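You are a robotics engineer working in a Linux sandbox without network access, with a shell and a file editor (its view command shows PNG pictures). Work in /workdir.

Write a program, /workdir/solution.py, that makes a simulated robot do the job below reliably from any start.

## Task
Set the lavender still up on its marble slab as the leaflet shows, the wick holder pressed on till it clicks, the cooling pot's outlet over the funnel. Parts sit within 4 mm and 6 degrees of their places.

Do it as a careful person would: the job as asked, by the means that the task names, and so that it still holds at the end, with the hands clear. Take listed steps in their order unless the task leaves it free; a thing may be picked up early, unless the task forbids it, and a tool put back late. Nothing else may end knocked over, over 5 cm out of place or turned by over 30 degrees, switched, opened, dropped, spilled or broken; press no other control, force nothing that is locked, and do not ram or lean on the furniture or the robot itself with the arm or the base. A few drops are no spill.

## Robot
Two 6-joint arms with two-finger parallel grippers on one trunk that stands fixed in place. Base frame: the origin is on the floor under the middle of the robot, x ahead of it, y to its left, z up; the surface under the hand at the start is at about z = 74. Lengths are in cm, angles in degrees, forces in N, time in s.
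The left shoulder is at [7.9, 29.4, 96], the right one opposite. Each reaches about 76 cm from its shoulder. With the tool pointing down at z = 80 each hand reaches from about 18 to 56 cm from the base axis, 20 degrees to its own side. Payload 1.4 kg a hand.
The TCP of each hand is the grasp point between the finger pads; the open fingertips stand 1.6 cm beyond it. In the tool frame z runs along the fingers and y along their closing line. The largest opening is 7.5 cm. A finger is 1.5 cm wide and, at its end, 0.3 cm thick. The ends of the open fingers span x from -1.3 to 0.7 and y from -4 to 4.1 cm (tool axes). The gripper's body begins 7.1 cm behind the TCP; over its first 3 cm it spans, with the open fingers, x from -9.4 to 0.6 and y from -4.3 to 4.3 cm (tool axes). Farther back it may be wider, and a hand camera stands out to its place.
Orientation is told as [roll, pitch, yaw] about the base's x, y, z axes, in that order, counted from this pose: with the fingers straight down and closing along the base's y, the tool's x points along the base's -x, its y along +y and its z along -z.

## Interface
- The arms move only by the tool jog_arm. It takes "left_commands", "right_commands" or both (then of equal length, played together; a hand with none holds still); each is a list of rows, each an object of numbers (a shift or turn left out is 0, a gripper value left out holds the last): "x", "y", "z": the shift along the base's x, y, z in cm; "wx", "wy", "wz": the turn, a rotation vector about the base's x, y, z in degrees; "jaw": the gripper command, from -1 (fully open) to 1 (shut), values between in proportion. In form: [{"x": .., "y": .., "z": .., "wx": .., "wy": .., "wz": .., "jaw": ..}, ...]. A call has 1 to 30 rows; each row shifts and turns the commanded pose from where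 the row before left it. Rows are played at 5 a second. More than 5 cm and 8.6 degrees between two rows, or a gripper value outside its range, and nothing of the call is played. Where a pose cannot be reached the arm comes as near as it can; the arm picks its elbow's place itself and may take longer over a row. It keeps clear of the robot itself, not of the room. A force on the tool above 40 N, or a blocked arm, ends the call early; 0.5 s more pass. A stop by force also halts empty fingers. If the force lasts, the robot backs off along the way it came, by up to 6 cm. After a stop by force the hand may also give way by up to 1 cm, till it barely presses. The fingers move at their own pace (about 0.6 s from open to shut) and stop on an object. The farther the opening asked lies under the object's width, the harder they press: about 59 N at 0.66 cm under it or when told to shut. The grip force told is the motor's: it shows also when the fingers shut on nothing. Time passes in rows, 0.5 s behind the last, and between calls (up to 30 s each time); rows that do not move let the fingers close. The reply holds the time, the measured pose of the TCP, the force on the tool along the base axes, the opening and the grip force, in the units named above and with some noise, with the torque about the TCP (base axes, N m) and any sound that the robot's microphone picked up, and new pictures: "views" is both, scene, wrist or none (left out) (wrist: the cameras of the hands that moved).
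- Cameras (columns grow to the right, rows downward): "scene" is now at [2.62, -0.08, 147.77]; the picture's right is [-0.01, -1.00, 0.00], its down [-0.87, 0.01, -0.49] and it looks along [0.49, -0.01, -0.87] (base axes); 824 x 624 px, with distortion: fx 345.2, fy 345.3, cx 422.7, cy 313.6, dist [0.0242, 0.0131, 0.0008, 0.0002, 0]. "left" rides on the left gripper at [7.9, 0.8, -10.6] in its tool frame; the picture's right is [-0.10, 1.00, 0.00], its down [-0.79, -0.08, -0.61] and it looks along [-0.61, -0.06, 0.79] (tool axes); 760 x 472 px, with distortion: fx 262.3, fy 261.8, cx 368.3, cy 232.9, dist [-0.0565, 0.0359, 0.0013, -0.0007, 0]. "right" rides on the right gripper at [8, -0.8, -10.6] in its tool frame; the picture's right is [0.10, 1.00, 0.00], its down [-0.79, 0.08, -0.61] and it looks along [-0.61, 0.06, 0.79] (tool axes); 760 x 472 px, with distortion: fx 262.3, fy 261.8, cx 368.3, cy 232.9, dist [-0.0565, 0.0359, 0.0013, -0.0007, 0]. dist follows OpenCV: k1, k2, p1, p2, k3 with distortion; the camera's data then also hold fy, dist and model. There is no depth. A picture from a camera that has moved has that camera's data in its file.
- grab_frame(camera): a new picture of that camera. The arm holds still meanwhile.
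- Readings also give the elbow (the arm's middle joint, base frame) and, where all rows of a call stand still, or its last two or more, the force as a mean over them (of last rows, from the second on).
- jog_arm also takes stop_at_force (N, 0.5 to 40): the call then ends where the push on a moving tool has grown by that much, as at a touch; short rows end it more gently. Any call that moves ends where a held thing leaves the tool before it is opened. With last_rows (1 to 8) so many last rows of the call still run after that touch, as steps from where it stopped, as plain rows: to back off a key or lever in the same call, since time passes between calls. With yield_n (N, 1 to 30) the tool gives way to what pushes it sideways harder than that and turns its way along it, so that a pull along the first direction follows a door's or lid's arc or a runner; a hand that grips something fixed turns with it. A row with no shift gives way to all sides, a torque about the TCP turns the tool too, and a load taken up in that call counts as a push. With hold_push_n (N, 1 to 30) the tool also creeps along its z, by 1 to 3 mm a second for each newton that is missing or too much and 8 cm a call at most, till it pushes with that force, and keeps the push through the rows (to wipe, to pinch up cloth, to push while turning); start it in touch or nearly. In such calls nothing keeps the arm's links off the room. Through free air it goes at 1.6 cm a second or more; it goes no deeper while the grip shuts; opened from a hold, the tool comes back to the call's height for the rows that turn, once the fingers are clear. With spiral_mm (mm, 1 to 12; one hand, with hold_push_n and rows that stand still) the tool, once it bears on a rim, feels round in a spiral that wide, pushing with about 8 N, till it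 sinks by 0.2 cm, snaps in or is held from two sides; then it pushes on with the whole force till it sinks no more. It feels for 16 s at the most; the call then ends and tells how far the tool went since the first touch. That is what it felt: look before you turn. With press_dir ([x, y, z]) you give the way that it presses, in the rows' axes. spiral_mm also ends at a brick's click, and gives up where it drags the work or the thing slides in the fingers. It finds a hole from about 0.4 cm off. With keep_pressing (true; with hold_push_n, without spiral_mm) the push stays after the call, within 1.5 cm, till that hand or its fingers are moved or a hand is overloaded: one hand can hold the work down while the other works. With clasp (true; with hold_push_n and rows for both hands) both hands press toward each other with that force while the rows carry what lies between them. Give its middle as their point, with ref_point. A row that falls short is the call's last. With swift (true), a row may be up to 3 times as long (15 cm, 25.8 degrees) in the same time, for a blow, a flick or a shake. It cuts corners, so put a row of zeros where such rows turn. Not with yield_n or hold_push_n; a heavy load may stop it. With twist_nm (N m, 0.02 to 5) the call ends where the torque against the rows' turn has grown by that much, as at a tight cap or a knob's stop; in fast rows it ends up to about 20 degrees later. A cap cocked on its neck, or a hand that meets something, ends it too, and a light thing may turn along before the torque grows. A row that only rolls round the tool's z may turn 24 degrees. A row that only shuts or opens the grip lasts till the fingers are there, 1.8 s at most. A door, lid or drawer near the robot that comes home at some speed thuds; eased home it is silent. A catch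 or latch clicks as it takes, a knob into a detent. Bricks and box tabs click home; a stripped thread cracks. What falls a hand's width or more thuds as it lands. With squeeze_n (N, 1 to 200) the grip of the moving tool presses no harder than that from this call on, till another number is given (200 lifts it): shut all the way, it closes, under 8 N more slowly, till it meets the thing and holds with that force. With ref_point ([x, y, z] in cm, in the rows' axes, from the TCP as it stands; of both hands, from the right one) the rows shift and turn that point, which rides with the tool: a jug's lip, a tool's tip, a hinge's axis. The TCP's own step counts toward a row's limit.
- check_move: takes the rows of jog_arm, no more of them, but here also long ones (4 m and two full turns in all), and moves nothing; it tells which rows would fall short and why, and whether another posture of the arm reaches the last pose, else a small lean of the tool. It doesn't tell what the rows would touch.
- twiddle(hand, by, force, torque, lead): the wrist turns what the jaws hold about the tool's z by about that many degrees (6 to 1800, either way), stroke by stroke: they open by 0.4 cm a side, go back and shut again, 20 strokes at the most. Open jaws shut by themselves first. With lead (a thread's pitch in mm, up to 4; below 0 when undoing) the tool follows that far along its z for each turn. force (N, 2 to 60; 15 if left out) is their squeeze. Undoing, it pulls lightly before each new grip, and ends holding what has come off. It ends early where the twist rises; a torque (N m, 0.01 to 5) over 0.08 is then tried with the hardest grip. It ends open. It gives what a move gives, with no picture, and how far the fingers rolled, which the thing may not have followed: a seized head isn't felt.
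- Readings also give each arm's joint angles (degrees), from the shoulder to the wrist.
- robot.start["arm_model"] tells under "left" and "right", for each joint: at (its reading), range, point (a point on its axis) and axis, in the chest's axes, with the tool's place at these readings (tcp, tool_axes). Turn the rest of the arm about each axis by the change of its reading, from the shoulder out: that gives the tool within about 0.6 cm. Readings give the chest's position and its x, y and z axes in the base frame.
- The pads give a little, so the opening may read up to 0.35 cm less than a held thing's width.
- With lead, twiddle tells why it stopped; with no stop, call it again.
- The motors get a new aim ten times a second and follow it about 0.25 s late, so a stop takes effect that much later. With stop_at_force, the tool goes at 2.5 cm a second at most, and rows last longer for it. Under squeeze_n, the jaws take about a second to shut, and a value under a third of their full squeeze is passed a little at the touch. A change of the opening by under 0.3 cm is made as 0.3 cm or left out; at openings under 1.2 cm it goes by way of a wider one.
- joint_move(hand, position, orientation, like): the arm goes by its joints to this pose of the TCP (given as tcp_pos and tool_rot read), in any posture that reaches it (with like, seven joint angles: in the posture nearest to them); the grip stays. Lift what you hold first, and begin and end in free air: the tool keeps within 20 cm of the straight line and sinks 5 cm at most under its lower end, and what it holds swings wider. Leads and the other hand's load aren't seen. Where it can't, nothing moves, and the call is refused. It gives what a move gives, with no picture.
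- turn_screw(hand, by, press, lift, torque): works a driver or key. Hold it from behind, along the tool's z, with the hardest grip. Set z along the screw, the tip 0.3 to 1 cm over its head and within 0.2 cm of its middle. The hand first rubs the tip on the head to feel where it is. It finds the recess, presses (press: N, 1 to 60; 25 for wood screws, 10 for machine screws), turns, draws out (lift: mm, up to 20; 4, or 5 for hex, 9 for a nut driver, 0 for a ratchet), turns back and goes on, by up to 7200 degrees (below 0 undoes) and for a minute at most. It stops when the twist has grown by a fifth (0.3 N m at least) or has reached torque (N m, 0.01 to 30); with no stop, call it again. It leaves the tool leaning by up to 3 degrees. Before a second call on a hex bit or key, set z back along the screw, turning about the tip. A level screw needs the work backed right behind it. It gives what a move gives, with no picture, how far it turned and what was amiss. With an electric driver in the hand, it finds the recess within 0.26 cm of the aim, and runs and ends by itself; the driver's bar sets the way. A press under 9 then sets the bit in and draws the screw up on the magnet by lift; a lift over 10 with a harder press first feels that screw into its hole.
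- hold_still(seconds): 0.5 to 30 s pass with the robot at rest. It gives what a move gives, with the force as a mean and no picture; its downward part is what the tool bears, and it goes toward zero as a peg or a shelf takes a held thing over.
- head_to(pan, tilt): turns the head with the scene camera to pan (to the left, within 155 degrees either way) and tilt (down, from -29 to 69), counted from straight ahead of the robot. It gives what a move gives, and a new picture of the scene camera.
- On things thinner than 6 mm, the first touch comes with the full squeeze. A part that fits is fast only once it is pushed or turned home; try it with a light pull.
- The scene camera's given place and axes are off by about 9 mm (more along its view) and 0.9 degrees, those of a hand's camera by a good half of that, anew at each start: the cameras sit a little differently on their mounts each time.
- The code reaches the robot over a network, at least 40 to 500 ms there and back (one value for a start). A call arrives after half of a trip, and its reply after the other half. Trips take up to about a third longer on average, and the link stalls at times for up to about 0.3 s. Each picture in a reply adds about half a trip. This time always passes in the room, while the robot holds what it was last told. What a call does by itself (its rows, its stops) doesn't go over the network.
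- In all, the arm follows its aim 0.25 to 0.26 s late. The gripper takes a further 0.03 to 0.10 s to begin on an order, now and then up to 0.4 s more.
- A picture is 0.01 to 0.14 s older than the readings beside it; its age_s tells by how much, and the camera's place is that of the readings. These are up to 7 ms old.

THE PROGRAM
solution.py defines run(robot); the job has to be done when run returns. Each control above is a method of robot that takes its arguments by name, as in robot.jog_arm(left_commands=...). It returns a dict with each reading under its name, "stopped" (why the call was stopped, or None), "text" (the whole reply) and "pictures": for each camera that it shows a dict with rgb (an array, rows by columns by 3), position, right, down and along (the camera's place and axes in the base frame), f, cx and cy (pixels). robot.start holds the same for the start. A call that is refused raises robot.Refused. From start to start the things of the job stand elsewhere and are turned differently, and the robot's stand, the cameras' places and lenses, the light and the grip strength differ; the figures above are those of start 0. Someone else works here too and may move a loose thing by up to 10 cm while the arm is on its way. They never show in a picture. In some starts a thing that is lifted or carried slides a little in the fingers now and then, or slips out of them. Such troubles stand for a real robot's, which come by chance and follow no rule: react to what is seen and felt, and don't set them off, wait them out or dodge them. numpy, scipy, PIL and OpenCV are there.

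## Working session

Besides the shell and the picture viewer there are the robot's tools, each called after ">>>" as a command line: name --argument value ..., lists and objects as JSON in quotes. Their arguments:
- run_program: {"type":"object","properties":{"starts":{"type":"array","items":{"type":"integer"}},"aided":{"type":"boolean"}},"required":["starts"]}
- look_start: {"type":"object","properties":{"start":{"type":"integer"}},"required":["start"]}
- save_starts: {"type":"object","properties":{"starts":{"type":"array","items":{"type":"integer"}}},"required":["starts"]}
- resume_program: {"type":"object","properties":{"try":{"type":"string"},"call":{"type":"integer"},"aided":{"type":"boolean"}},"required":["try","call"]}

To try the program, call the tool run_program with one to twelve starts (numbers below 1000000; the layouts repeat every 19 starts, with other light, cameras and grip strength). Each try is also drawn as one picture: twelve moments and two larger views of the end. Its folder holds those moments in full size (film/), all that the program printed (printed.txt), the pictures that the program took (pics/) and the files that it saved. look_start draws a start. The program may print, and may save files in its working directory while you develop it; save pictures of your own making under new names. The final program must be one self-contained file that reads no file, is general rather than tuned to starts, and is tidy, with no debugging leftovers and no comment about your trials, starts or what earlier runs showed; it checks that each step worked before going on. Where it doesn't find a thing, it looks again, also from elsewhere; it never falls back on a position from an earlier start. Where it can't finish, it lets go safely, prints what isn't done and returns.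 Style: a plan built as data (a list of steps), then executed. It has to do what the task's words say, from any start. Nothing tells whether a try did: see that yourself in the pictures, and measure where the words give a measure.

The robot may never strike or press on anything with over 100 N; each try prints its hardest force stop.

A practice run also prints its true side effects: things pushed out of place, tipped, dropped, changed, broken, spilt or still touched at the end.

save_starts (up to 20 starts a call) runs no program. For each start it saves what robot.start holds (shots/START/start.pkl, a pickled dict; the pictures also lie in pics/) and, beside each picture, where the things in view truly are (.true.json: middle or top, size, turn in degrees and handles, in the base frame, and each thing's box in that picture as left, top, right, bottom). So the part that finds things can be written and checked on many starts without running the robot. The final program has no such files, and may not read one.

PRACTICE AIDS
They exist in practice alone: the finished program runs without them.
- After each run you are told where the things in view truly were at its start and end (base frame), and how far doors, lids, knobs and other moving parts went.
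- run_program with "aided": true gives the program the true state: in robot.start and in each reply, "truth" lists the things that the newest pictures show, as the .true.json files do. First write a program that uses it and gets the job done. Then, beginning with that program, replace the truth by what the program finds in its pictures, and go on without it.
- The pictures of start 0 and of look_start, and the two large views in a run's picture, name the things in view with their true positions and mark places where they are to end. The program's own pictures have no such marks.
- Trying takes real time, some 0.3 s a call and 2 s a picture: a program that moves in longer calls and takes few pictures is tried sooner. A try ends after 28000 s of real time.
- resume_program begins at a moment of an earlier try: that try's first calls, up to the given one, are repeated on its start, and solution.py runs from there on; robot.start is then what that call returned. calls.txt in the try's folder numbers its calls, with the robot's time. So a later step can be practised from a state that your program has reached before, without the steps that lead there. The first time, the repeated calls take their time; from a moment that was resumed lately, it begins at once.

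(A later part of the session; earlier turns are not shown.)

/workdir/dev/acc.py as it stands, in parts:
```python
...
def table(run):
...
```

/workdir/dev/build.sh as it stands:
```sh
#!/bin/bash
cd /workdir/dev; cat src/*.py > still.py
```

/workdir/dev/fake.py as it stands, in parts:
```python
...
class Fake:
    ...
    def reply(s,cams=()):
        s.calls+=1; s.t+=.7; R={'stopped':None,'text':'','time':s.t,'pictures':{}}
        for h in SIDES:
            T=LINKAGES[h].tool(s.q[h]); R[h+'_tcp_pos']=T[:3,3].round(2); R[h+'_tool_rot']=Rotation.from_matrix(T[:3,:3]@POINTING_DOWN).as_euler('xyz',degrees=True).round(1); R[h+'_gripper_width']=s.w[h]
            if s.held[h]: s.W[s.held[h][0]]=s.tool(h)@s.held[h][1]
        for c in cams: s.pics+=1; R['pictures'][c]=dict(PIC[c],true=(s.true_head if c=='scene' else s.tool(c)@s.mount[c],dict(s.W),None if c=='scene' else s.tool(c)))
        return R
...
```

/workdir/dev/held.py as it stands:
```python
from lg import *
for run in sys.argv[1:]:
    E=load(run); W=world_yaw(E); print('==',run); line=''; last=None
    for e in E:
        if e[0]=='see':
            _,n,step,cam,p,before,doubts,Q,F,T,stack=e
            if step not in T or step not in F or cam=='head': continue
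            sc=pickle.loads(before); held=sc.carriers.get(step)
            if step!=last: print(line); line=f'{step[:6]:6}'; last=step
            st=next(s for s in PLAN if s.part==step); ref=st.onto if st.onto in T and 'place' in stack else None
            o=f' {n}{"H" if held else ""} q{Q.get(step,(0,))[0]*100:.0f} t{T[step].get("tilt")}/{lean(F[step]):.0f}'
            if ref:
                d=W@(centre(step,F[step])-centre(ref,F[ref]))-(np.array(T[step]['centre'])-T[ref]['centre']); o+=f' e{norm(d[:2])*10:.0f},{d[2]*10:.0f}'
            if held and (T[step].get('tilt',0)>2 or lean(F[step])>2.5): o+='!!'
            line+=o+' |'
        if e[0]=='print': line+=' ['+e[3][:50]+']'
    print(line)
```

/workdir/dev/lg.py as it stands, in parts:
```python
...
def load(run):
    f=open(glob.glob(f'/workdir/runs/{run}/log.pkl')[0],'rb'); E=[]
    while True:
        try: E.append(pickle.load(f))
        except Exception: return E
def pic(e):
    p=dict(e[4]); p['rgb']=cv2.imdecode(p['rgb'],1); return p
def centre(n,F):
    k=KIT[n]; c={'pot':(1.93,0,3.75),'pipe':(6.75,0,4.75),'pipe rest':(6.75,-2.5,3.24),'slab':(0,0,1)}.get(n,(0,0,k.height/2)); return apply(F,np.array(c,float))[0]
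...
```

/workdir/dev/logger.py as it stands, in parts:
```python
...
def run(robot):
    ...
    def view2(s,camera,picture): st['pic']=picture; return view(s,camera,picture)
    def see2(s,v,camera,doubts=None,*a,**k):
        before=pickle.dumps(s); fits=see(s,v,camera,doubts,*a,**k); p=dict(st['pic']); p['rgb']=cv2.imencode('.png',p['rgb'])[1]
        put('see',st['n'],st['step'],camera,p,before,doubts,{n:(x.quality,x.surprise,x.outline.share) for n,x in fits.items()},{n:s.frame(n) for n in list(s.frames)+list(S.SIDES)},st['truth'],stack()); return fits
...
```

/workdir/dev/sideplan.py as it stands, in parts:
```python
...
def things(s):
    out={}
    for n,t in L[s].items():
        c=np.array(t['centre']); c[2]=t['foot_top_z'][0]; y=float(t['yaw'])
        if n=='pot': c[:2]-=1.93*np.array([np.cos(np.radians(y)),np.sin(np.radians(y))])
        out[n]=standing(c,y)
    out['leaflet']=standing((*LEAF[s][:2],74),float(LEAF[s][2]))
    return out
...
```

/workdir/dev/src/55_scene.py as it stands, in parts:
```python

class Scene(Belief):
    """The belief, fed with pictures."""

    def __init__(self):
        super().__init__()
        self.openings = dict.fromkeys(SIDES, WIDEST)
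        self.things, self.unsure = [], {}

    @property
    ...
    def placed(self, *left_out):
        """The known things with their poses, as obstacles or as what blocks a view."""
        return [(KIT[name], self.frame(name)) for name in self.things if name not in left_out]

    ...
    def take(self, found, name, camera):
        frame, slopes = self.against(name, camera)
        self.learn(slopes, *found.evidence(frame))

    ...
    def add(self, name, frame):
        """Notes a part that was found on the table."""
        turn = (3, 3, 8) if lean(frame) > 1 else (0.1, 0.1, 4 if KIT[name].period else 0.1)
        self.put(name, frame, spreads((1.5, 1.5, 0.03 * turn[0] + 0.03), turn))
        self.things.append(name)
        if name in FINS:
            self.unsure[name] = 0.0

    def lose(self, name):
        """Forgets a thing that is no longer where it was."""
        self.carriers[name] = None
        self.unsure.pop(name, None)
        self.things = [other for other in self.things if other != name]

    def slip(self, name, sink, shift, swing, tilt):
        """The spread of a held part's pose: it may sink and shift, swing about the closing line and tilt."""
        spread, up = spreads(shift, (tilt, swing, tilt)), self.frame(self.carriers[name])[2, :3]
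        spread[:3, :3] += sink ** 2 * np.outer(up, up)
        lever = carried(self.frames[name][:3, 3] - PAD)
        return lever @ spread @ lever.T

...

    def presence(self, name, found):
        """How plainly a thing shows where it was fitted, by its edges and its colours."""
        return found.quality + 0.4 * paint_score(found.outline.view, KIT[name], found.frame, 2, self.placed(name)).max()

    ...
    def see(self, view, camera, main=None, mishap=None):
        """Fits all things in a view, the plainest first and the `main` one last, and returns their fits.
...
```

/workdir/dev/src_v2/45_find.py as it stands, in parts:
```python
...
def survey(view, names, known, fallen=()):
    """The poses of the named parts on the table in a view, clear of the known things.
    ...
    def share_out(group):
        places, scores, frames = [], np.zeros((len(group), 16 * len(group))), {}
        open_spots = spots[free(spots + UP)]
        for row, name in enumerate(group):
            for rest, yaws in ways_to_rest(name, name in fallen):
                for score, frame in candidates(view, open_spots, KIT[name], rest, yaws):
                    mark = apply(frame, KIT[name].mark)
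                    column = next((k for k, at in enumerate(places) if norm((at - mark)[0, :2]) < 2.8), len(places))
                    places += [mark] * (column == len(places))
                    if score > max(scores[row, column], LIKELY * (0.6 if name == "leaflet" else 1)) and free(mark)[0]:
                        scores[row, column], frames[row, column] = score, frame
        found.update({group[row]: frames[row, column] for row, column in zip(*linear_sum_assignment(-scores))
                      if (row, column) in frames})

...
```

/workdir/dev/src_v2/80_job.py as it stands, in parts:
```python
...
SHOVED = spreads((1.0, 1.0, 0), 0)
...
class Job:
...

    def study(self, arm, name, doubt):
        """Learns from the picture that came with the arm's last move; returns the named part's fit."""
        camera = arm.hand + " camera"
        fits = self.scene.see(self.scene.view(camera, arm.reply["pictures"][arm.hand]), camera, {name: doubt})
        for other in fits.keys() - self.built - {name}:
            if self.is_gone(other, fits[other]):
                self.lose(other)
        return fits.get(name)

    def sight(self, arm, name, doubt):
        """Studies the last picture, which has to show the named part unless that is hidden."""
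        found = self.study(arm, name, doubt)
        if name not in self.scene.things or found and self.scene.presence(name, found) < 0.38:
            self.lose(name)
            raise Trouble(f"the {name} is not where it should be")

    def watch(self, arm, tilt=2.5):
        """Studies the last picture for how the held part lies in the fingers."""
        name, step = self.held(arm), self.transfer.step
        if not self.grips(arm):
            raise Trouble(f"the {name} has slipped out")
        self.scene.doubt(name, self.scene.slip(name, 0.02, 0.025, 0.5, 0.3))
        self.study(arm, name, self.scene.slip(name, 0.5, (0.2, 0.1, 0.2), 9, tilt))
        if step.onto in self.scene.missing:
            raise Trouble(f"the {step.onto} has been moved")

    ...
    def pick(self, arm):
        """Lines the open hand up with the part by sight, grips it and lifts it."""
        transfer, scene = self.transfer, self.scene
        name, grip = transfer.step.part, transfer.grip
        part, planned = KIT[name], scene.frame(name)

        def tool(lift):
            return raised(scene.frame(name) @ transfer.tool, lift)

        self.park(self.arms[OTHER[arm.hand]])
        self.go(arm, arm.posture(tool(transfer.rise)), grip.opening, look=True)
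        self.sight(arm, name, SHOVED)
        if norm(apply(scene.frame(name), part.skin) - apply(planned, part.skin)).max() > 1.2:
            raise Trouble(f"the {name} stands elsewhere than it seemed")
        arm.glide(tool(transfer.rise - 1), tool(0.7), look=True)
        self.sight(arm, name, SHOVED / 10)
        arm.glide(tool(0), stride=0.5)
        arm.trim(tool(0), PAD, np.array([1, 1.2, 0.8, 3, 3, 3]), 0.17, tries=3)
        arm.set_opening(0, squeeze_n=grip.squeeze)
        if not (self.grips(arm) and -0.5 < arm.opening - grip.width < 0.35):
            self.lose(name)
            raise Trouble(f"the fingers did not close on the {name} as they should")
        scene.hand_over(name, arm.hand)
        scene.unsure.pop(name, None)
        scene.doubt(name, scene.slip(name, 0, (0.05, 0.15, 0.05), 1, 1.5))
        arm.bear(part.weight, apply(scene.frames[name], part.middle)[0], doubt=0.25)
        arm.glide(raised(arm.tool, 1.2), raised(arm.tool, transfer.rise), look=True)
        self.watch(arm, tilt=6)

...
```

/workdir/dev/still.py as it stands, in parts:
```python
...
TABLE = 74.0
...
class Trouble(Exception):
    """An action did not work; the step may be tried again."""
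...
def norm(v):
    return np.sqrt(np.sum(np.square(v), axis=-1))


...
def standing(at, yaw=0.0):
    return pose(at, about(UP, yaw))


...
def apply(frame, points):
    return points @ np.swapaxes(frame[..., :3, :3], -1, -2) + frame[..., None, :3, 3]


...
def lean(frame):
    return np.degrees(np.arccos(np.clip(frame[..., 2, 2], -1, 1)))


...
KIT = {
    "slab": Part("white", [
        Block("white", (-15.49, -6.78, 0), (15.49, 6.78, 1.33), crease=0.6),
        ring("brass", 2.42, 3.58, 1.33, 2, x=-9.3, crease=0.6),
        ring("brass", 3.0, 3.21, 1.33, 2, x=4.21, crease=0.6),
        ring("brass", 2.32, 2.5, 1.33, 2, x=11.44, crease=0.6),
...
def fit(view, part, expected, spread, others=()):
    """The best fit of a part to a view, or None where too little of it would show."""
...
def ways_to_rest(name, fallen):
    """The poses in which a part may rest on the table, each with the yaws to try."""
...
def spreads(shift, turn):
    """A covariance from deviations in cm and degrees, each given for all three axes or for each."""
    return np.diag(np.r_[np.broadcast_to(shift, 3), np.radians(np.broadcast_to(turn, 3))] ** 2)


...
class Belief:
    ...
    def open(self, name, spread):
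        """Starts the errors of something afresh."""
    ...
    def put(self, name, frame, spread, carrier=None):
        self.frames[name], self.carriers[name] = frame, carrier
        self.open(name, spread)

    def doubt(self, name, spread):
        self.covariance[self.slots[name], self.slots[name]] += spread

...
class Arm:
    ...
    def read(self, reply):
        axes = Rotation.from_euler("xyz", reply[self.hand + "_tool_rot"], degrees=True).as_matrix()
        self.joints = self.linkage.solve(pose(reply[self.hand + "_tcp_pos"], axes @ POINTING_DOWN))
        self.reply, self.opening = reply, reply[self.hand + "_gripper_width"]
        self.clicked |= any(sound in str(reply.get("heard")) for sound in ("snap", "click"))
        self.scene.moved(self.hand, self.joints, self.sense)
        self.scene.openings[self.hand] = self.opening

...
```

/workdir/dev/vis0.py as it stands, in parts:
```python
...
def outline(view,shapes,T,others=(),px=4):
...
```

```bash
cd /workdir/dev && export OMP_NUM_THREADS=1 OPENBLAS_NUM_THREADS=1 && ls ../runs && cat > t15.py <<'EOF'
from lg import *
from collections import defaultdict
D=defaultdict(lambda:defaultdict(list))
for run in sys.argv[1:]:
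    for e in load(run):
        if e[0]=='see':
            _,n,step,cam,p,before,doubts,Q,F,T,stack=e
            if cam=='head' or step not in Q: continue
            k='watch' if 'watch' in stack else 'release' if 'place' in stack else 'pick' if 'pick' in stack else None
            if k: D[step][k].append(round(Q[step][0]*100))
for s,d in D.items():
    print(s, {k:(sorted(v)[:5],int(np.median(v))) for k,v in d.items()})
EOF
python t15.py $(cd ../runs; ls -d 01[0-3]_*)
```

```text
002_start1
003_start0
004_start4
005_start0
006_start0
006_start10
006_start3
007_start0
007_start10
007_start3
008_start19
008_start20
008_start21
008_start22
008_start23
008_start24
008_start25
008_start26
008_start27
008_start28
009_start0
009_start19
009_start20
009_start3
010_start0
010_start1
010_start3
010_start4
011_start1
012_start0
012_start1
012_start3
012_start4
013_start0
013_start1
013_start3
013_start5
014_start0
014_start3
014_start5
burner {'pick': ([34, 38, 47, 52, 52], 56), 'watch': ([49, 52, 54, 56, 57], 63), 'release': ([54, 58, 58, 59, 61], 62)}
wick holder {'pick': ([51, 51, 53, 54, 56], 62), 'watch': ([36, 38, 41, 41, 43], 56), 'release': ([50, 51, 52, 59, 59], 59)}
trivet {'pick': ([37, 39, 50, 51, 52], 55), 'watch': ([38, 39, 40, 41, 44], 51), 'release': ([44, 47, 48, 49, 53], 53)}
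boiler {'pick': ([5, 34, 35, 37, 38], 42), 'watch': ([11, 40, 41, 42, 42], 47), 'release': ([47, 49, 50, 52, 52], 52)}
column {'pick': ([48, 50, 51, 53, 54], 57), 'watch': ([41, 44, 44, 45, 46], 51), 'release': ([39, 46, 47, 47, 49], 48)}
sieve {'pick': ([0, 26, 27, 42, 42], 52), 'watch': ([38, 40, 40, 41, 42], 53), 'release': ([56, 61, 62, 62, 66], 64)}
dome {'pick': ([40, 44, 45, 45, 46], 50), 'watch': ([40, 42, 42, 43, 44], 53), 'release': ([45, 50, 51, 56, 57], 56)}
flask {'pick': ([1, 25, 26, 30, 30], 50), 'watch': ([26, 28, 30, 31, 33], 48), 'release': ([26, 40, 50, 51, 56], 50)}
funnel {'pick': ([15, 16, 17, 18, 21], 49), 'watch': ([16, 18, 29, 29, 29], 42), 'release': ([8, 50, 50, 52, 54], 53)}
pedestal {'pick': ([56, 61, 61, 62, 63], 63), 'watch': ([52, 53, 53, 54, 56], 57), 'release': ([51, 55, 57, 58], 56)}
pot {'pick': ([47, 49, 50, 53, 55], 54), 'watch': ([57, 58, 58, 59, 60], 62), 'release': ([62, 65, 68, 72], 66)}
coil {'pick': ([37, 45, 46, 51, 55], 53), 'watch': ([40, 44, 45, 45, 48], 52), 'release': ([50, 59, 59, 63], 59)}
pipe {'pick': ([40, 41, 42, 42, 42], 42), 'watch': ([37, 37, 38, 41, 42], 44), 'release': ([44, 49, 56], 49)}
thermometer {'pick': ([41, 42, 43, 45, 58], 44), 'watch': ([11, 13, 14, 14, 71], 72), 'release': ([52, 55, 56], 55)}
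```

```bash
cd /workdir/dev && export OMP_NUM_THREADS=1 OPENBLAS_NUM_THREADS=1 && python held.py $(cd ../runs; ls -d 01[1-3]_*) | grep -E '^(==|thermo)'; cat sz.py sv.py
```

```text
== 011_start1
== 012_start0
== 012_start1
== 012_start3
== 012_start4
thermo 216 q43 t0/0 | 217 q41 t0/0 | 222H q14 t9/1!! | 224H q13 t10/0 e4,1!! | 225H q14 t10/0 e3,1!! | 230H q11 t10/0 e2,1!! | 233 q52 t0/0 e1,-0 |
== 013_start0
thermo 242 q58 t0/0 | 243 q61 t0/0 | 247H q71 t1/1 | 248H q78 t1/1 e1,1 | 249H q71 t1/0 e1,0 | 254H q74 t1/1 e1,-0 | 256 q55 t0/0 e1,-1 | [The still is set up.]
== 013_start1
thermo 216 q45 t0/0 | 217 q42 t0/0 | 220H q76 t0/0 | 221H q83 t0/0 e1,-1 | 222H q84 t0/0 e1,-1 | 224H q80 t0/0 e1,-1 | 227 q56 t0/1 e0,-1 | [The still is set up.]
== 013_start3
== 013_start5
from sv import *
def zoom(e,name,dots=True,n=370):
    sc=pickle.loads(e[5]); p=pic(e); v=View(p); F=e[8]; v.eye=F[e[3]]
    if e[3]!='head': h=e[3].split()[0]; v.mask_fingers(F[h],sc.openings[h])
    im=overlay(v,KIT[name],F[name],[(KIT[m],F[m]) for m in F if m in KIT and m!=name],n,dots); cv2.putText(im,f'{e[1]} {e[7].get(name,(0,))[0]:.2f}',(5,18),0,.55,(255,255,0),1); return im
if __name__=='__main__':
    ims=[]
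    for a in sys.argv[2:]:
        run,ns=a.split(':'); E=load(run)
        for n in ns.split(','):
            ims+=[zoom(e,sys.argv[1],'n' not in n) for e in E if e[0]=='see' and e[1]==int(n.rstrip('n'))]
    save('../pics/a.png',ims,4)
from lg import *
def draw(e,names=None,crop=None,k=1.0):
    p=pic(e); v=View(p); F=e[8]; v.eye=F[e[3]]; im=(255*(p['rgb']/255)**.75).astype('uint8'); im=cv2.resize(im,None,fx=k,fy=k,interpolation=cv2.INTER_CUBIC)
    if e[3]!='head': h=e[3].split()[0]; v.mask_fingers(F[h],pickle.loads(e[5]).openings[h])
    for n in F:
        if n in KIT and (names is None or n in names):
            o=Outline(v,KIT[n],F[n],[(KIT[m],F[m]) for m in F if m in KIT and m!=n])
            if len(o.rows):
                for q in o.drawn(F[n])[0]: cv2.circle(im,tuple(int(x) for x in ((q+.5)*k-.5)*16),12,(0,255,0),-1,cv2.LINE_AA,4)
    if crop: im=im[int(crop[1]*k):int(crop[3]*k),int(crop[0]*k):int(crop[2]*k)]
    im=np.ascontiguousarray(im[::-1,::-1] if e[3]!='head' else im); cv2.putText(im,f'{e[1]} {e[2]}',(5,18),0,.55,(255,255,0),1); return im
if __name__=='__main__':
    ims=[]; C={}
    for a in sys.argv[1:]:
        run,ns=a.split(':'); E=load(run)
        for n in ns.split(','):
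            for e in E:
                if e[0]=='see' and e[1]==int(n.rstrip('wn')): ims.append(cv2.resize(draw(e,() if 'n' in n else None),(560,420),interpolation=cv2.INTER_AREA) if 'w' in n or e[3]=='head' else draw(e,() if 'n' in n else None,crop=(168,40,568,340),k=1.4))
    save('../pics/a.png',ims,3 if len(ims)>4 else 2)
```

```bash
cd /workdir/dev && python - <<'EOF'
import re
p='src/80_job.py'; s=open(p).read()
def rep(a,b):
    global s
    assert s.count(a)==1,(s.count(a),a); s=s.replace(a,b)
rep('''    def study(self, arm, name, doubt):
        """Learns from the picture that came with the arm's last move; returns the named part's fit."""
        camera = arm.hand + " camera"
        fits = self.scene.see(self.scene.view(camera, arm.reply["pictures"][arm.hand]), camera, {name: doubt})
''','''    def study(self, arm, name, mishap=None):
        """Learns from the picture that came with the arm's last move; returns the named part's fit."""
        camera = arm.hand + " camera"
        fits = self.scene.see(self.scene.view(camera, arm.reply["pictures"][arm.hand]), camera, name, mishap)
''')
rep('''    def sight(self, arm, name, doubt):
        """Studies the last picture, which has to show the named part unless that is hidden."""
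        found = self.study(arm, name, doubt)
        if name not in self.scene.things or found and self.scene.presence(name, found) < 0.38:
            self.lose(name)
            raise Trouble(f"the {name} is not where it should be")
''','''    def sight(self, arm, name, mishap=None):
        """Studies the last picture, which has to show the named part unless that is hidden."""
        found = self.study(arm, name, mishap)
        if found and found.quality < 0.3:
            found = self.scene.find_better(found, name, arm.hand + " camera")
        if found and found.quality < 0.2:
            self.lose(name)
            raise Trouble(f"the {name} is not where it should be")
''')
rep('''self.scene.slip(name, 0.02, 0.025, 0.5, 0.3))''','''self.scene.slip(name, 0.1, 0.035, 0.5, 0.3))''')
rep('''        self.sight(arm, name, SHOVED)
''','''        scene.doubt(name, SHOVED)
        self.sight(arm, name)
''')
rep('''self.sight(arm, name, SHOVED / 10)''','''self.sight(arm, name, SHOVED)''')
rep('''scene.slip(name, 0, (0.05, 0.15, 0.05), 1, 1.5))''','''scene.slip(name, 0, (0.1, 0.2, 0.1), 0.8, 0.8))''')
open(p,'w').write(s)

p='src/55_scene.py'; s=open(p).read()
rep('''    def presence(self''','''    def find_better(self, found, name, camera):
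        """Looks all over a view for a part that fits ill, and notes it where it fits far better."""
        view, known = found.outline.view, {other: self.frame(other) for other in self.things if other != name}
        for frame in survey(view, [name], known, [name]).values():
            rival = fit(view, KIT[name], frame, spread_at_rest(name, frame), self.placed(name))
            if rival and rival.quality > max(1.4 * found.quality, 0.3):
                self.add(name, frame)
                self.take(rival, name, camera)
                return rival
        return found

    def presence(self''')
rep('''        turn = (3, 3, 8) if lean(frame) > 1 else (0.1, 0.1, 4 if KIT[name].period else 0.1)
        self.put(name, frame, spreads((1.5, 1.5, 0.03 * turn[0] + 0.03), turn))
        self.things.append(name)
''','''        self.lose(name)
        self.put(name, frame, spread_at_rest(name, frame))
        self.things.append(name)
''')
rep('''class Scene(Belief):''','''def spread_at_rest(name, frame):
    """How well the pose of a part is known once it has been found on the table."""
    turn = (3, 3, 8) if lean(frame) > 1 else (0.1, 0.1, 4 if KIT[name].period else 0.1)
    return spreads((1.5, 1.5, 0.03 * turn[0] + 0.03), turn)


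class Scene(Belief):''')
open(p,'w').write(s)

p='src/45_find.py'; s=open(p).read()
rep('''                    places += [mark] * (column == len(places))
''','''                    places += [mark] * (column == len(places))
                    score -= 0.15 * (lean(frame) > 1)
''')
open(p,'w').write(s)

p='logger.py'; s=open(p).read()
rep('''def see2(s,v,camera,doubts=None,*a,**k):
        before=pickle.dumps(s); fits=see(s,v,camera,doubts,*a,**k); p=''','''def see2(s,v,camera,main=None,mishap=None):
        before=pickle.dumps(s); fits=see(s,v,camera,main,mishap); doubts={main:mishap} if main else None; p=''')
open(p,'w').write(s)
EOF
./build.sh
cat > t16.py <<'EOF'
# survey on close-ups
from lg import *
import still as S, time
from multiprocessing import Pool
def one(run):
    out=[]
    for e in load(run):
        if e[0]!='see' or not e[6] or e[2] not in e[9] or 'sight' not in e[10] or 'pick' not in e[10]: continue
        _,n,step,cam,p,before,doubts,Q,F,T,stack=e
        sc=pickle.loads(before); v=sc.view(cam,pic(e)); v.eye=F[cam]; t=time.time()
        r=survey(v,[step],{m:F[m] for m in sc.things if m!=step},[step]); o=f'{run} {n} {step:12} q{Q.get(step,(0,))[0]:.2f} truetilt {T[step].get("tilt")} est {lean(F[step]):.0f} '
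        if step in r:
            f=fit(v,KIT[step],r[step],spread_at_rest(step,r[step]),[(KIT[m],F[m]) for m in sc.things if m!=step])
            o+=f'-> lean {lean(r[step]):.0f} d {norm(centre(step,r[step])-centre(step,F[step])):.1f} q {f.quality if f else 0:.2f}'
        else: o+='NONE'
        out.append(o+f' {time.time()-t:.1f}s')
    return out
if __name__=='__main__':
    with Pool(2) as p:
        for r in p.imap(one,sys.argv[1:]): print('\n'.join(r))
EOF
export OMP_NUM_THREADS=1 OPENBLAS_NUM_THREADS=1; timeout 560 python t16.py 013_start0 013_start3 013_start5 012_start4
```

```text
013_start0 27 burner       q0.47 truetilt 0 est 0 -> lean 0 d 0.1 q 0.40 1.7s
013_start0 28 burner       q0.64 truetilt 0 est 0 -> lean 0 d 0.1 q 0.55 1.2s
013_start0 43 wick holder  q0.69 truetilt 0 est 0 -> lean 0 d 0.1 q 0.66 2.1s
013_start0 44 wick holder  q0.64 truetilt 0 est 0 -> lean 0 d 0.1 q 0.61 0.8s
013_start0 61 trivet       q0.63 truetilt 0 est 0 -> lean 0 d 0.0 q 0.62 1.5s
013_start0 62 trivet       q0.62 truetilt 0 est 0 -> lean 0 d 0.1 q 0.62 1.3s
013_start0 75 boiler       q0.73 truetilt 0 est 0 -> lean 0 d 0.0 q 0.71 0.3s
013_start0 76 boiler       q0.67 truetilt 0 est 0 -> lean 0 d 0.1 q 0.66 0.3s
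013_start0 97 column       q0.72 truetilt 0 est 0 -> lean 0 d 0.1 q 0.72 1.6s
013_start0 98 column       q0.67 truetilt 0 est 0 NONE 0.4s
013_start0 110 sieve        q0.58 truetilt 0 est 0 -> lean 0 d 0.1 q 0.59 0.7s
013_start0 111 sieve        q0.62 truetilt 0 est 0 -> lean 0 d 0.0 q 0.62 0.6s
013_start0 124 dome         q0.61 truetilt 0 est 0 NONE 0.5s
013_start0 125 dome         q0.59 truetilt 0 est 0 -> lean 0 d 0.0 q 0.60 0.6s
013_start0 142 flask        q0.01 truetilt 0 est 0 -> lean 0 d 5.1 q 0.48 0.6s
013_start0 149 flask        q0.65 truetilt 0 est 0 -> lean 0 d 0.0 q 0.63 0.5s
013_start0 150 flask        q0.51 truetilt 0 est 0 -> lean 0 d 0.1 q 0.50 0.6s
013_start0 165 funnel       q0.73 truetilt 0 est 0 -> lean 0 d 0.0 q 0.70 0.6s
013_start0 166 funnel       q0.77 truetilt 0 est 0 -> lean 0 d 0.0 q 0.74 0.5s
013_start0 176 pedestal     q0.64 truetilt 0 est 0 -> lean 0 d 0.1 q 0.63 1.5s
013_start0 177 pedestal     q0.63 truetilt 0 est 0 -> lean 0 d 0.2 q 0.62 2.0s
013_start0 193 pot          q0.49 truetilt 0 est 0 NONE 0.1s
013_start0 194 pot          q0.62 truetilt 0 est 0 NONE 0.1s
013_start0 209 coil         q0.46 truetilt 0 est 0 NONE 0.1s
013_start0 210 coil         q0.51 truetilt 0 est 0 NONE 0.1s
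013_start0 228 pipe         q0.52 truetilt 0 est 0 -> lean 0 d 0.0 q 0.54 0.4s
013_start0 229 pipe         q0.40 truetilt 0 est 0 -> lean 0 d 0.0 q 0.43 0.4s
013_start0 242 thermometer  q0.58 truetilt 0 est 0 -> lean 0 d 0.1 q 0.54 3.0s
013_start0 243 thermometer  q0.61 truetilt 0 est 0 NONE 3.3s
013_start3 27 burner       q0.53 truetilt 0 est 0 -> lean 0 d 0.1 q 0.50 1.2s
013_start3 28 burner       q0.58 truetilt 0 est 0 -> lean 0 d 0.1 q 0.56 0.7s
013_start3 40 wick holder  q0.58 truetilt 0 est 0 -> lean 0 d 0.0 q 0.59 2.0s
013_start3 41 wick holder  q0.64 truetilt 0 est 0 -> lean 0 d 0.0 q 0.64 1.6s
013_start3 63 trivet       q0.52 truetilt 0 est 0 NONE 0.2s
013_start3 64 trivet       q0.50 truetilt 0 est 0 NONE 0.1s
013_start3 79 boiler       q0.41 truetilt 0 est 0 NONE 0.2s
013_start3 80 boiler       q0.38 truetilt 0 est 0 NONE 0.2s
013_start3 93 column       q0.50 truetilt 0 est 0 -> lean 0 d 0.2 q 0.50 2.0s
013_start3 94 column       q0.51 truetilt 0 est 0 -> lean 0 d 0.1 q 0.51 2.6s
013_start3 106 sieve        q0.55 truetilt 0 est 0 -> lean 0 d 0.1 q 0.51 0.7s
013_start3 107 sieve        q0.46 truetilt 0 est 0 -> lean 0 d 0.1 q 0.45 0.7s
013_start3 124 dome         q0.55 truetilt 0 est 0 -> lean 0 d 0.4 q 0.54 0.4s
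013_start3 125 dome         q0.53 truetilt 0 est 0 -> lean 0 d 0.1 q 0.51 0.4s
013_start3 143 flask        q0.30 truetilt 0 est 0 -> lean 0 d 0.2 q 0.30 0.7s
013_start3 144 flask        q0.26 truetilt 0 est 0 -> lean 0 d 0.3 q 0.25 1.0s
013_start3 164 funnel       q0.48 truetilt 0 est 0 NONE 1.5s
013_start3 165 funnel       q0.32 truetilt 0 est 0 NONE 0.4s
013_start3 172 funnel       q0.22 truetilt 0 est 56 NONE 0.1s
013_start3 179 funnel       q0.18 truetilt 0 est 56 NONE 0.1s
013_start3 180 funnel       q0.16 truetilt 0 est 56 NONE 0.1s
013_start3 187 funnel       q0.23 truetilt 0 est 56 NONE 0.1s
013_start3 194 funnel       q0.47 truetilt 0 est 0 NONE 2.6s
013_start3 195 funnel       q0.31 truetilt 0 est 0 NONE 0.8s
013_start3 202 funnel       q0.22 truetilt 0 est 56 NONE 0.0s
013_start3 203 funnel       q0.17 truetilt 0 est 56 NONE 0.1s
013_start3 210 funnel       q0.21 truetilt 0 est 56 NONE 0.1s
013_start3 211 funnel       q0.15 truetilt 0 est 56 NONE 0.1s
013_start5 25 burner       q0.34 truetilt 0 est 0 -> lean 0 d 0.0 q 0.33 0.8s
013_start5 26 burner       q0.38 truetilt 0 est 0 -> lean 0 d 0.1 q 0.38 1.0s
013_start5 72 wick holder  q0.54 truetilt 0 est 0 -> lean 0 d 0.1 q 0.52 3.6s
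013_start5 73 wick holder  q0.59 truetilt 0 est 0 NONE 3.2s
013_start5 90 trivet       q0.39 truetilt 0 est 0 -> lean 0 d 0.1 q 0.42 1.3s
013_start5 91 trivet       q0.37 truetilt 0 est 0 -> lean 0 d 0.2 q 0.39 1.2s
013_start5 105 boiler       q0.34 truetilt 0 est 0 -> lean 0 d 0.1 q 0.33 0.4s
013_start5 106 boiler       q0.35 truetilt 0 est 0 NONE 0.4s
013_start5 120 column       q0.56 truetilt 0 est 0 NONE 0.5s
013_start5 121 column       q0.68 truetilt 0 est 0 -> lean 0 d 1.8 q 0.23 2.4s
013_start5 137 sieve        q0.26 truetilt 0 est 0 -> lean 0 d 0.0 q 0.26 0.6s
013_start5 138 sieve        q0.27 truetilt 0 est 0 -> lean 0 d 0.2 q 0.25 0.6s
013_start5 156 dome         q0.56 truetilt 0 est 0 NONE 0.1s
013_start5 157 dome         q0.49 truetilt 0 est 0 NONE 0.3s
013_start5 183 flask        q0.38 truetilt 0 est 0 NONE 0.1s
013_start5 184 flask        q0.40 truetilt 0 est 0 NONE 0.1s
013_start5 224 funnel       q0.68 truetilt 0 est 0 NONE 2.7s
013_start5 225 funnel       q0.46 truetilt 0 est 0 NONE 2.5s
013_start5 289 funnel       q0.68 truetilt 0 est 1 NONE 2.6s
013_start5 290 funnel       q0.51 truetilt 0 est 1 NONE 2.3s
013_start5 323 funnel       q0.53 truetilt 58 est 58 -> lean 56 d 0.0 q 0.53 1.7s
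013_start5 324 funnel       q0.52 truetilt 58 est 58 -> lean 56 d 0.1 q 0.53 2.2s
013_start5 352 funnel       q0.68 truetilt 0 est 1 NONE 1.7s
013_start5 353 funnel       q0.47 truetilt 0 est 1 NONE 1.8s
012_start4 16 burner       q0.67 truetilt 0 est 0 -> lean 0 d 0.1 q 0.66 0.5s
012_start4 17 burner       q0.52 truetilt 0 est 0 -> lean 0 d 0.1 q 0.51 0.4s
012_start4 30 wick holder  q0.67 truetilt 0 est 0 -> lean 0 d 0.1 q 0.67 1.2s
012_start4 31 wick holder  q0.56 truetilt 0 est 0 -> lean 0 d 0.0 q 0.51 0.8s
012_start4 47 trivet       q0.60 truetilt 0 est 0 NONE 1.4s
012_start4 48 trivet       q0.63 truetilt 0 est 0 -> lean 0 d 0.0 q 0.63 1.7s
012_start4 61 boiler       q0.55 truetilt 0 est 0 -> lean 0 d 0.0 q 0.55 0.5s
012_start4 62 boiler       q0.51 truetilt 0 est 0 -> lean 0 d 0.3 q 0.55 0.5s
012_start4 74 column       q0.58 truetilt 0 est 0 -> lean 0 d 0.3 q 0.57 1.6s
012_start4 75 column       q0.59 truetilt 0 est 0 -> lean 0 d 0.0 q 0.56 2.1s
012_start4 88 sieve        q0.63 truetilt 0 est 0 -> lean 0 d 0.0 q 0.63 0.6s
012_start4 89 sieve        q0.00 truetilt 0 est 0 -> lean 0 d 8.9 q 0.48 0.6s
012_start4 94 sieve        q0.52 truetilt 0 est 0 -> lean 0 d 0.0 q 0.50 0.7s
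012_start4 95 sieve        q0.53 truetilt 0 est 0 -> lean 0 d 0.0 q 0.53 0.6s
012_start4 108 dome         q0.47 truetilt 0 est 0 -> lean 0 d 0.0 q 0.52 0.5s
012_start4 109 dome         q0.47 truetilt 0 est 0 -> lean 0 d 0.1 q 0.57 0.6s
012_start4 124 flask        q0.51 truetilt 0 est 0 -> lean 0 d 0.0 q 0.54 0.5s
012_start4 125 flask        q0.50 truetilt 0 est 0 -> lean 0 d 0.0 q 0.48 0.7s
012_start4 135 funnel       q0.73 truetilt 0 est 0 -> lean 0 d 0.0 q 0.75 0.5s
012_start4 136 funnel       q0.68 truetilt 0 est 0 -> lean 0 d 0.1 q 0.67 0.5s
012_start4 150 pedestal     q0.56 truetilt 0 est 0 -> lean 0 d 0.1 q 0.56 1.0s
012_start4 151 pedestal     q0.61 truetilt 0 est 0 -> lean 0 d 0.2 q 0.61 1.3s
012_start4 164 pot          q0.53 truetilt 0 est 0 -> lean 0 d 0.1 q 0.57 0.9s
012_start4 165 pot          q0.55 truetilt 0 est 0 -> lean 0 d 0.0 q 0.56 0.7s
012_start4 182 coil         q0.56 truetilt 0 est 0 NONE 2.3s
012_start4 183 coil         q0.55 truetilt 0 est 0 -> lean 0 d 0.2 q 0.55 3.0s
012_start4 200 pipe         q0.41 truetilt 0 est 0 -> lean 0 d 0.0 q 0.49 0.5s
012_start4 201 pipe         q0.42 truetilt 0 est 0 -> lean 0 d 0.0 q 0.44 0.5s
012_start4 216 thermometer  q0.43 truetilt 0 est 0 -> lean 0 d 0.0 q 0.51 3.3s
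012_start4 217 thermometer  q0.41 truetilt 0 est 0 NONE 1.6s
```

```bash
cd /workdir/dev && python - <<'EOF'
p='src/55_scene.py'; s=open(p).read()
a=s.index('    def find_better'); b=s.index('    def presence(self')
s=s[:a]+'''    def find_better(self, found, name, camera):
        """Tries the other ways in which a part may rest on the table there, and notes one that fits far better."""
        part, others = KIT[name], self.placed(name)
        x, y, _ = apply(self.frame(name), part.mark)[0]
        frames = [standing((x, y, TABLE), yaw) @ rest for rest, yaws in ways_to_rest(name, True) for yaw in yaws]
        rivals = [fit(found.outline.view, part, frame, spread_at_rest(name, frame), others) for frame in frames]
        best, frame = max(zip(rivals, frames), key=lambda pair: pair[0].quality if pair[0] else 0)
        if not best or best.quality < max(1.35 * found.quality, 0.28):
            return found
        self.add(name, frame)
        self.take(best, name, camera)
        return best

'''+s[b:]
open(p,'w').write(s)
EOF
./build.sh
cat > t16.py <<'EOF'
# rivals on close-ups
from lg import *
import still as S, time
from multiprocessing import Pool
def one(run):
    out=[]
    for e in load(run):
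        if e[0]!='see' or not e[6] or e[2] not in e[9] or 'sight' not in e[10] or 'pick' not in e[10]: continue
        _,n,step,cam,p,before,doubts,Q,F,T,stack=e
        if not KIT[step].topples or (Q.get(step,(0,))[0]>.4 and step!='funnel'): continue
        sc=pickle.loads(before); v=sc.view(cam,pic(e)); v.eye=F[cam]; t=time.time()
        o=f'{run} {n} {step:12} q{Q.get(step,(0,))[0]:.2f} truetilt {T[step].get("tilt")} est {lean(F[step]):.0f} '
        x,y,_=apply(F[step],KIT[step].mark)[0]; others=[(KIT[m],F[m]) for m in sc.things if m!=step]
        for rest,yaws in ways_to_rest(step,True):
            fs=[fit(v,KIT[step],f,spread_at_rest(step,f),others) for f in [standing((x,y,TABLE),yaw)@rest for yaw in yaws]]
            o+=f' | {max(f.quality if f else 0 for f in fs):.2f}'
        out.append(o+f' {time.time()-t:.1f}s')
    return out
if __name__=='__main__':
    with Pool(2) as p:
        for r in p.imap(one,sys.argv[1:]): print('\n'.join(r))
EOF
export OMP_NUM_THREADS=1 OPENBLAS_NUM_THREADS=1; timeout 560 python t16.py 013_start0 013_start3 013_start5 012_start4
```

```text
013_start0 142 flask        q0.01 truetilt 0 est 0  | 0.26 | 0.29 1.5s
013_start0 165 funnel       q0.73 truetilt 0 est 0  | 0.71 | 0.37 1.1s
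013_start0 166 funnel       q0.77 truetilt 0 est 0  | 0.74 | 0.25 1.4s
013_start3 143 flask        q0.30 truetilt 0 est 0  | 0.30 | 0.22 1.3s
013_start3 144 flask        q0.26 truetilt 0 est 0  | 0.24 | 0.21 1.2s
013_start3 164 funnel       q0.48 truetilt 0 est 0  | 0.46 | 0.31 1.2s
013_start3 165 funnel       q0.32 truetilt 0 est 0  | 0.31 | 0.23 1.2s
013_start3 172 funnel       q0.22 truetilt 0 est 56  | 0.18 | 0.31 1.2s
013_start3 179 funnel       q0.18 truetilt 0 est 56  | 0.17 | 0.30 1.2s
013_start3 180 funnel       q0.16 truetilt 0 est 56  | 0.39 | 0.36 1.3s
013_start3 187 funnel       q0.23 truetilt 0 est 56  | 0.18 | 0.29 1.2s
013_start3 194 funnel       q0.47 truetilt 0 est 0  | 0.46 | 0.32 1.1s
013_start3 195 funnel       q0.31 truetilt 0 est 0  | 0.31 | 0.28 1.3s
013_start3 202 funnel       q0.22 truetilt 0 est 56  | 0.18 | 0.33 1.3s
013_start3 203 funnel       q0.17 truetilt 0 est 56  | 0.40 | 0.32 1.2s
013_start3 210 funnel       q0.21 truetilt 0 est 56  | 0.18 | 0.31 1.1s
013_start3 211 funnel       q0.15 truetilt 0 est 56  | 0.40 | 0.31 1.3s
013_start5 25 burner       q0.34 truetilt 0 est 0  | 0.34 | 0.49 1.1s
013_start5 26 burner       q0.38 truetilt 0 est 0  | 0.37 | 0.23 1.5s
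013_start5 137 sieve        q0.26 truetilt 0 est 0  | 0.26 | 0.29 1.6s
013_start5 138 sieve        q0.27 truetilt 0 est 0  | 0.25 | 0.24 1.8s
013_start5 183 flask        q0.38 truetilt 0 est 0  | 0.37 | 0.23 1.6s
013_start5 224 funnel       q0.68 truetilt 0 est 0  | 0.69 | 0.31 1.4s
013_start5 225 funnel       q0.46 truetilt 0 est 0  | 0.47 | 0.31 1.5s
013_start5 289 funnel       q0.68 truetilt 0 est 1  | 0.57 | 0.31 1.4s
013_start5 290 funnel       q0.51 truetilt 0 est 1  | 0.46 | 0.31 1.4s
013_start5 323 funnel       q0.53 truetilt 58 est 58  | 0.12 | 0.53 1.4s
013_start5 324 funnel       q0.52 truetilt 58 est 58  | 0.12 | 0.53 1.6s
013_start5 352 funnel       q0.68 truetilt 0 est 1  | 0.00 | 0.00 0.1s
013_start5 353 funnel       q0.47 truetilt 0 est 1  | 0.00 | 0.00 0.1s
012_start4 89 sieve        q0.00 truetilt 0 est 0  | 0.07 | 0.15 1.5s
012_start4 135 funnel       q0.73 truetilt 0 est 0  | 0.74 | 0.30 1.2s
012_start4 136 funnel       q0.68 truetilt 0 est 0  | 0.67 | 0.22 1.3s
```

```bash
cd /workdir/runs && grep -H -i -E "trouble|stopped" 01[0-3]_*/printed.txt | cut -c1-220
```

```text
010_start0/printed.txt:[48] Stopped: the left arm was stopped: stopped in row 6 (left hand): the held thing left the tool; the commanded pose is now the measured one
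010_start1/printed.txt:[47] Stopped: the left arm was stopped: stopped in row 1 (left hand): the force on the tool passed its limit at 40 N (the readings are from after the stop); the commanded pose is now the measured o
010_start3/printed.txt:[73] Stopped: the boiler is not where it should be
010_start4/printed.txt:[43] Stopped: the left arm was stopped: stopped in row 1 (left hand): the force on the tool passed its limit at 40 N (the readings are from after the stop); the commanded pose is now the measured o
011_start1/printed.txt:the left arm was stopped: stopped in row 3 (left hand): the arm was blocked (hand on something outside); the commanded pose is now the measured one
012_start0/printed.txt:[161] Trying again: the right arm was stopped: stopped in row 8 (right hand): the held thing left the tool; the commanded pose is now the measured one.
012_start0/printed.txt:[242] Stopped: cannot set it down
012_start1/printed.txt:[169] Stopped: cannot set it down
012_start3/printed.txt:[129] Stopped: cannot set it down
013_start0/printed.txt:[142] Trouble with the flask: the flask is not where it should be.
013_start3/printed.txt:[165] Trouble with the funnel: the funnel is not where it should be.
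013_start3/printed.txt:[172] Trouble with the funnel: the funnel is not where it should be.
013_start3/printed.txt:[180] Trouble with the funnel: the funnel is not where it should be.
013_start3/printed.txt:[185] Trouble with the funnel: no arm can take the funnel to its place.
013_start3/printed.txt:[187] Trouble with the funnel: the funnel is not where it should be.
013_start3/printed.txt:[195] Trouble with the funnel: the funnel is not where it should be.
013_start3/printed.txt:[203] Trouble with the funnel: the funnel is not where it should be.
013_start3/printed.txt:[211] Trouble with the funnel: the funnel is not where it should be.
013_start3/printed.txt:[211] Stopped: the funnel does not get to its place.
013_start5/printed.txt:[277] Trouble with the funnel: the funnel does not go into its seat.
013_start5/printed.txt:[316] Trouble with the funnel: the funnel is not where it should be.
013_start5/printed.txt:[399] Trouble with the funnel: the funnel does not go into its seat.
013_start5/printed.txt:[434] Trouble with the funnel: the funnel does not go into its seat.
013_start5/printed.txt:[470] Trouble with the funnel: the funnel does not go into its seat.
013_start5/printed.txt:[505] Trouble with the funnel: the funnel does not go into its seat.
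013_start5/printed.txt:[549] Trouble with the funnel: the funnel does not go into its seat.
013_start5/printed.txt:[549] Stopped: the funnel does not get to its place.
```

```bash
cd /workdir/dev && export OMP_NUM_THREADS=1 OPENBLAS_NUM_THREADS=1; python lg.py 010_start0 38 50 | cut -c1-260; python lg.py 012_start0 150 175 | cut -c1-260
```

```text
38 t113 r450 place/glide 6r  [42.06  7.18 80.39] F [-0.  0.  6.] w 1.98 
   see38 sla44 bur63 dom45 sie48 pot64 fla49 wic64 | true-bur [-0.1  0.   2.4] err [ 0.11 -0.01 -0.06] tilt 2/0.5
39 t115 r464 place/glide 4r  [42.12  7.23 80.38] F [-7.  4.  6.] w 1.98 
40 t121 r512 place/press 25r {'hold_push_n': 30} [42.15  7.19 79.05] F [-11.   7.  31.] w 1.98 heard: snap
   see40 sla16 bur20 dom12 sie12 wic72 | true-bur [0.  0.  1.7] err [ 0.07 -0.03 -0.72] tilt 0/1.4
41 t123 r527 place/set_opening 1r  [42.17  6.6  79.15] F [-10.   4.  29.] w 4.06 
42 t125 r541 place/glide 7r  [42.22  6.44 79.78] F [-3.  1.  6.] w 4.08 
   see42 sla48 bur54 ped61 sie27 pot63 fla43 wic62 | true-bur [0.  0.  1.8] err [ 0.21 -0.12 -0.22] tilt 0/0.8
PLAN trivet onto slab left cost 0.9 pitch 15
43 t127 r555 pick/go/catch_up 0r  [42.21  6.47 79.82] F [-0. -0.  2.] w 4.08 
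44 t131 r568 pick/go/travel 13r  [47.27 30.64 84.46] F [ 6. -0.  0.] w 2.38 
   see44 sla59/6 sie55 dom51 ped59 bur36 wic58 the68 tri65 | true-sla [ 3.8 28.4  1.9] err [ 0.09 -0.01 -0.03] tilt 0/0.0
45 t134 r579 pick/glide 7r  [47.2  30.91 80.86] F [ 0. -1.  2.] w 2.38 
   see45 dom54 ped67 tri63 | true-sla [ 3.8 28.4  1.9] err [ 0.09 -0.01 -0.03] tilt 0/0.0
46 t136 r587 pick/glide 5r  [47.08 30.91 79.9 ] F [-0. -1.  2.] w 2.38 
47 t137 r592 pick/set_opening 1r {'squeeze_n': 60} [47.09 30.95 79.87] F [-3. -1.  7.] w 0.45 
48 t139 r602 pick/glide 7r  [47.03 31.04 84.34] F [ 0. -1. -3.] w 0.0 stopped in row 6 (left hand): the held thing left the tool; the commanded pose is now the measured one
PRINT Stopped: the left arm was stopped: stopped in row 6 (left hand): the held thing left the tool; the commanded pose is now the measured one
150 t383 r1345 place/trim/trim 3r  [ 42.28 -12.46  83.63] F [ 1. -0.  0.] w 3.43 
151 t384 r1350 place/trim/trim 3r  [ 42.34 -12.51  83.6 ] F [1. 0. 1.] w 3.43 
152 t386 r1363 place/glide 6r  [ 42.35 -12.59  82.13] F [-1.  1.  1.] w 3.42 
   see152 sla51 ped61 fla48 coi48 fun57 | true-fla [0.1 0.  2.7] err [-0.12 -0.01  0.22] tilt 0/0.4
153 t388 r1378 place/release/set_opening 1r  [ 42.3  -12.61  82.03] F [-1. -0.  2.] w 5.62 
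154 t390 r1384 place/release/glide 7r  [ 42.07 -12.81  86.11] F [-0.  0. -3.] w 5.62 
   see154 sla54 pip68 ped63 fla39 fun65 | true-fla [0.  0.  2.7] err [-0.03 -0.02  0.24] tilt 0/0.2
PLAN pedestal onto slab right cost 1.1 pitch 25
155 t397 r1400 pick/go/travel 19r  [53.61 -3.24 86.54] F [-5. -3. -1.] w 7.5 
   see155 ped62 | true-sla [11.6 -2.1  2.5] err [ 0.04 -0.04  0.  ] tilt 0/0.0
156 t400 r1409 pick/glide 8r  [53.26 -2.96 82.31] F [ 0. -0.  2.] w 7.5 
   see156 ped61/6 | true-sla [11.6 -2.1  2.5] err [ 0.04 -0.04 -0.  ] tilt 0/0.0
157 t402 r1414 pick/glide 4r  [53.42 -2.84 81.72] F [-6. -3.  1.] w 7.5 
158 t404 r1417 pick/trim 3r  [53.44 -2.81 81.72] F [-4. -2.  1.] w 7.5 
159 t405 r1419 pick/trim 3r  [53.38 -2.81 81.62] F [-5. -3.  1.] w 7.5 
160 t406 r1424 pick/set_opening 1r {'squeeze_n': 60.0} [53.4  -2.81 81.61] F [-6. -4.  0.] w 5.51 
161 t410 r1435 pick/glide 8r  [53.79 -2.77 86.4 ] F [1. 0. 1.] w 0.0 stopped in row 8 (right hand): the held thing left the tool; the commanded pose is now the measured one
PRINT Trying again: the right arm was stopped: stopped in row 8 (right hand): the held thing left the tool; the commanded pose is now the measured one.
162 t411 r1438 recover/set_opening 1r  [53.78 -2.76 86.39] F [-1. -0. -0.] w 1.5 
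163 t413 r1443 recover/glide 6r  [53.68 -2.82 90.82] F [-2. -3. -2.] w 1.5 
164 t414 r1446 find_missing/search_from_head/park/go/catch_up 0r  [53.72 -2.86 90.92] F [ 1. -0.  0.] w 1.5 
165 t418 r1458 find_missing/search_from_head/park/go/travel 17r  [ 24.78 -47.98 100.01] F [ 3. -2.  2.] w 1.5 
166 t419 r1462 find_missing/search_from_head 0r  [ 24.78 -47.96 100.01] F [ 3. -2.  2.] w 1.5 
   see166 sla59 pip72 pip55 pot53 boi56 coi64 tri48 dom44 col27 ped62 fla62 fun60 the52 | true-sla [12.1 -1.9  2.5] err [ 0.06 -0.02  0.01] tilt 0/0.0
PLAN pedestal onto slab right cost 1.1 pitch 25
167 t426 r1481 pick/go/travel 18r  [53.8  -2.56 86.9 ] F [-7. -5. -1.] w 7.47 
   see167 ped64 | true-sla [12.1 -1.9  2.5] err [ 0.04 -0.08  0.  ] tilt 0/0.0
168 t429 r1492 pick/glide 8r  [54.03 -2.48 82.48] F [1. 0. 2.] w 7.47 
   see168 ped64/7 | true-sla [12.1 -1.9  2.5] err [ 0.05 -0.06 -0.01] tilt 0/0.0
169 t431 r1499 pick/glide 5r  [53.9  -2.66 81.63] F [-2. -0.  1.] w 7.47 
170 t433 r1504 pick/set_opening 1r {'squeeze_n': 60.0} [53.94 -2.68 81.63] F [3. 1. 6.] w 5.51 
171 t435 r1513 pick/glide 8r  [53.89 -2.81 85.63] F [ 1.  0. -4.] w 5.51 
   load 1.07
   see171 ped63 | true-sla [11.9 -1.9  6.2] err [ 0.11 -0.07 -0.01] tilt 0/0.6
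172 t439 r1529 place/go/travel 11r  [42.23 -5.21 85.74] F [ 6.  3. -0.] w 5.51 
   load 0.83
   see172 sla42 tri38 fun73 the33 ped57 | true-sla [ 0.2 -4.2  6.5] err [ 0.11 -0.03  0.07] tilt 0/0.4
173 t442 r1539 place/glide 5r  [42.11 -5.22 84.61] F [ 1. -0.  2.] w 5.51 
   load 0.68
   see173 sla28 fla58 tri38 fun77 the31 ped61 | true-sla [ 0.2 -4.3  5.5] err [0.07 0.03 0.12] tilt 1/0.8
174 t444 r1546 place/trim/trim 3r  [41.83 -5.1  83.87] F [-1. -0.  0.] w 5.51 
175 t446 r1557 place/glide 6r  [41.89 -5.04 82.96] F [ 1. -1.  5.] w 5.51 
   see175 sla44 fla54 tri44 fun75 ped56 | true-sla [ 0.  -4.1  3.9] err [ 0.06 -0.04  0.06] tilt 0/0.4
```

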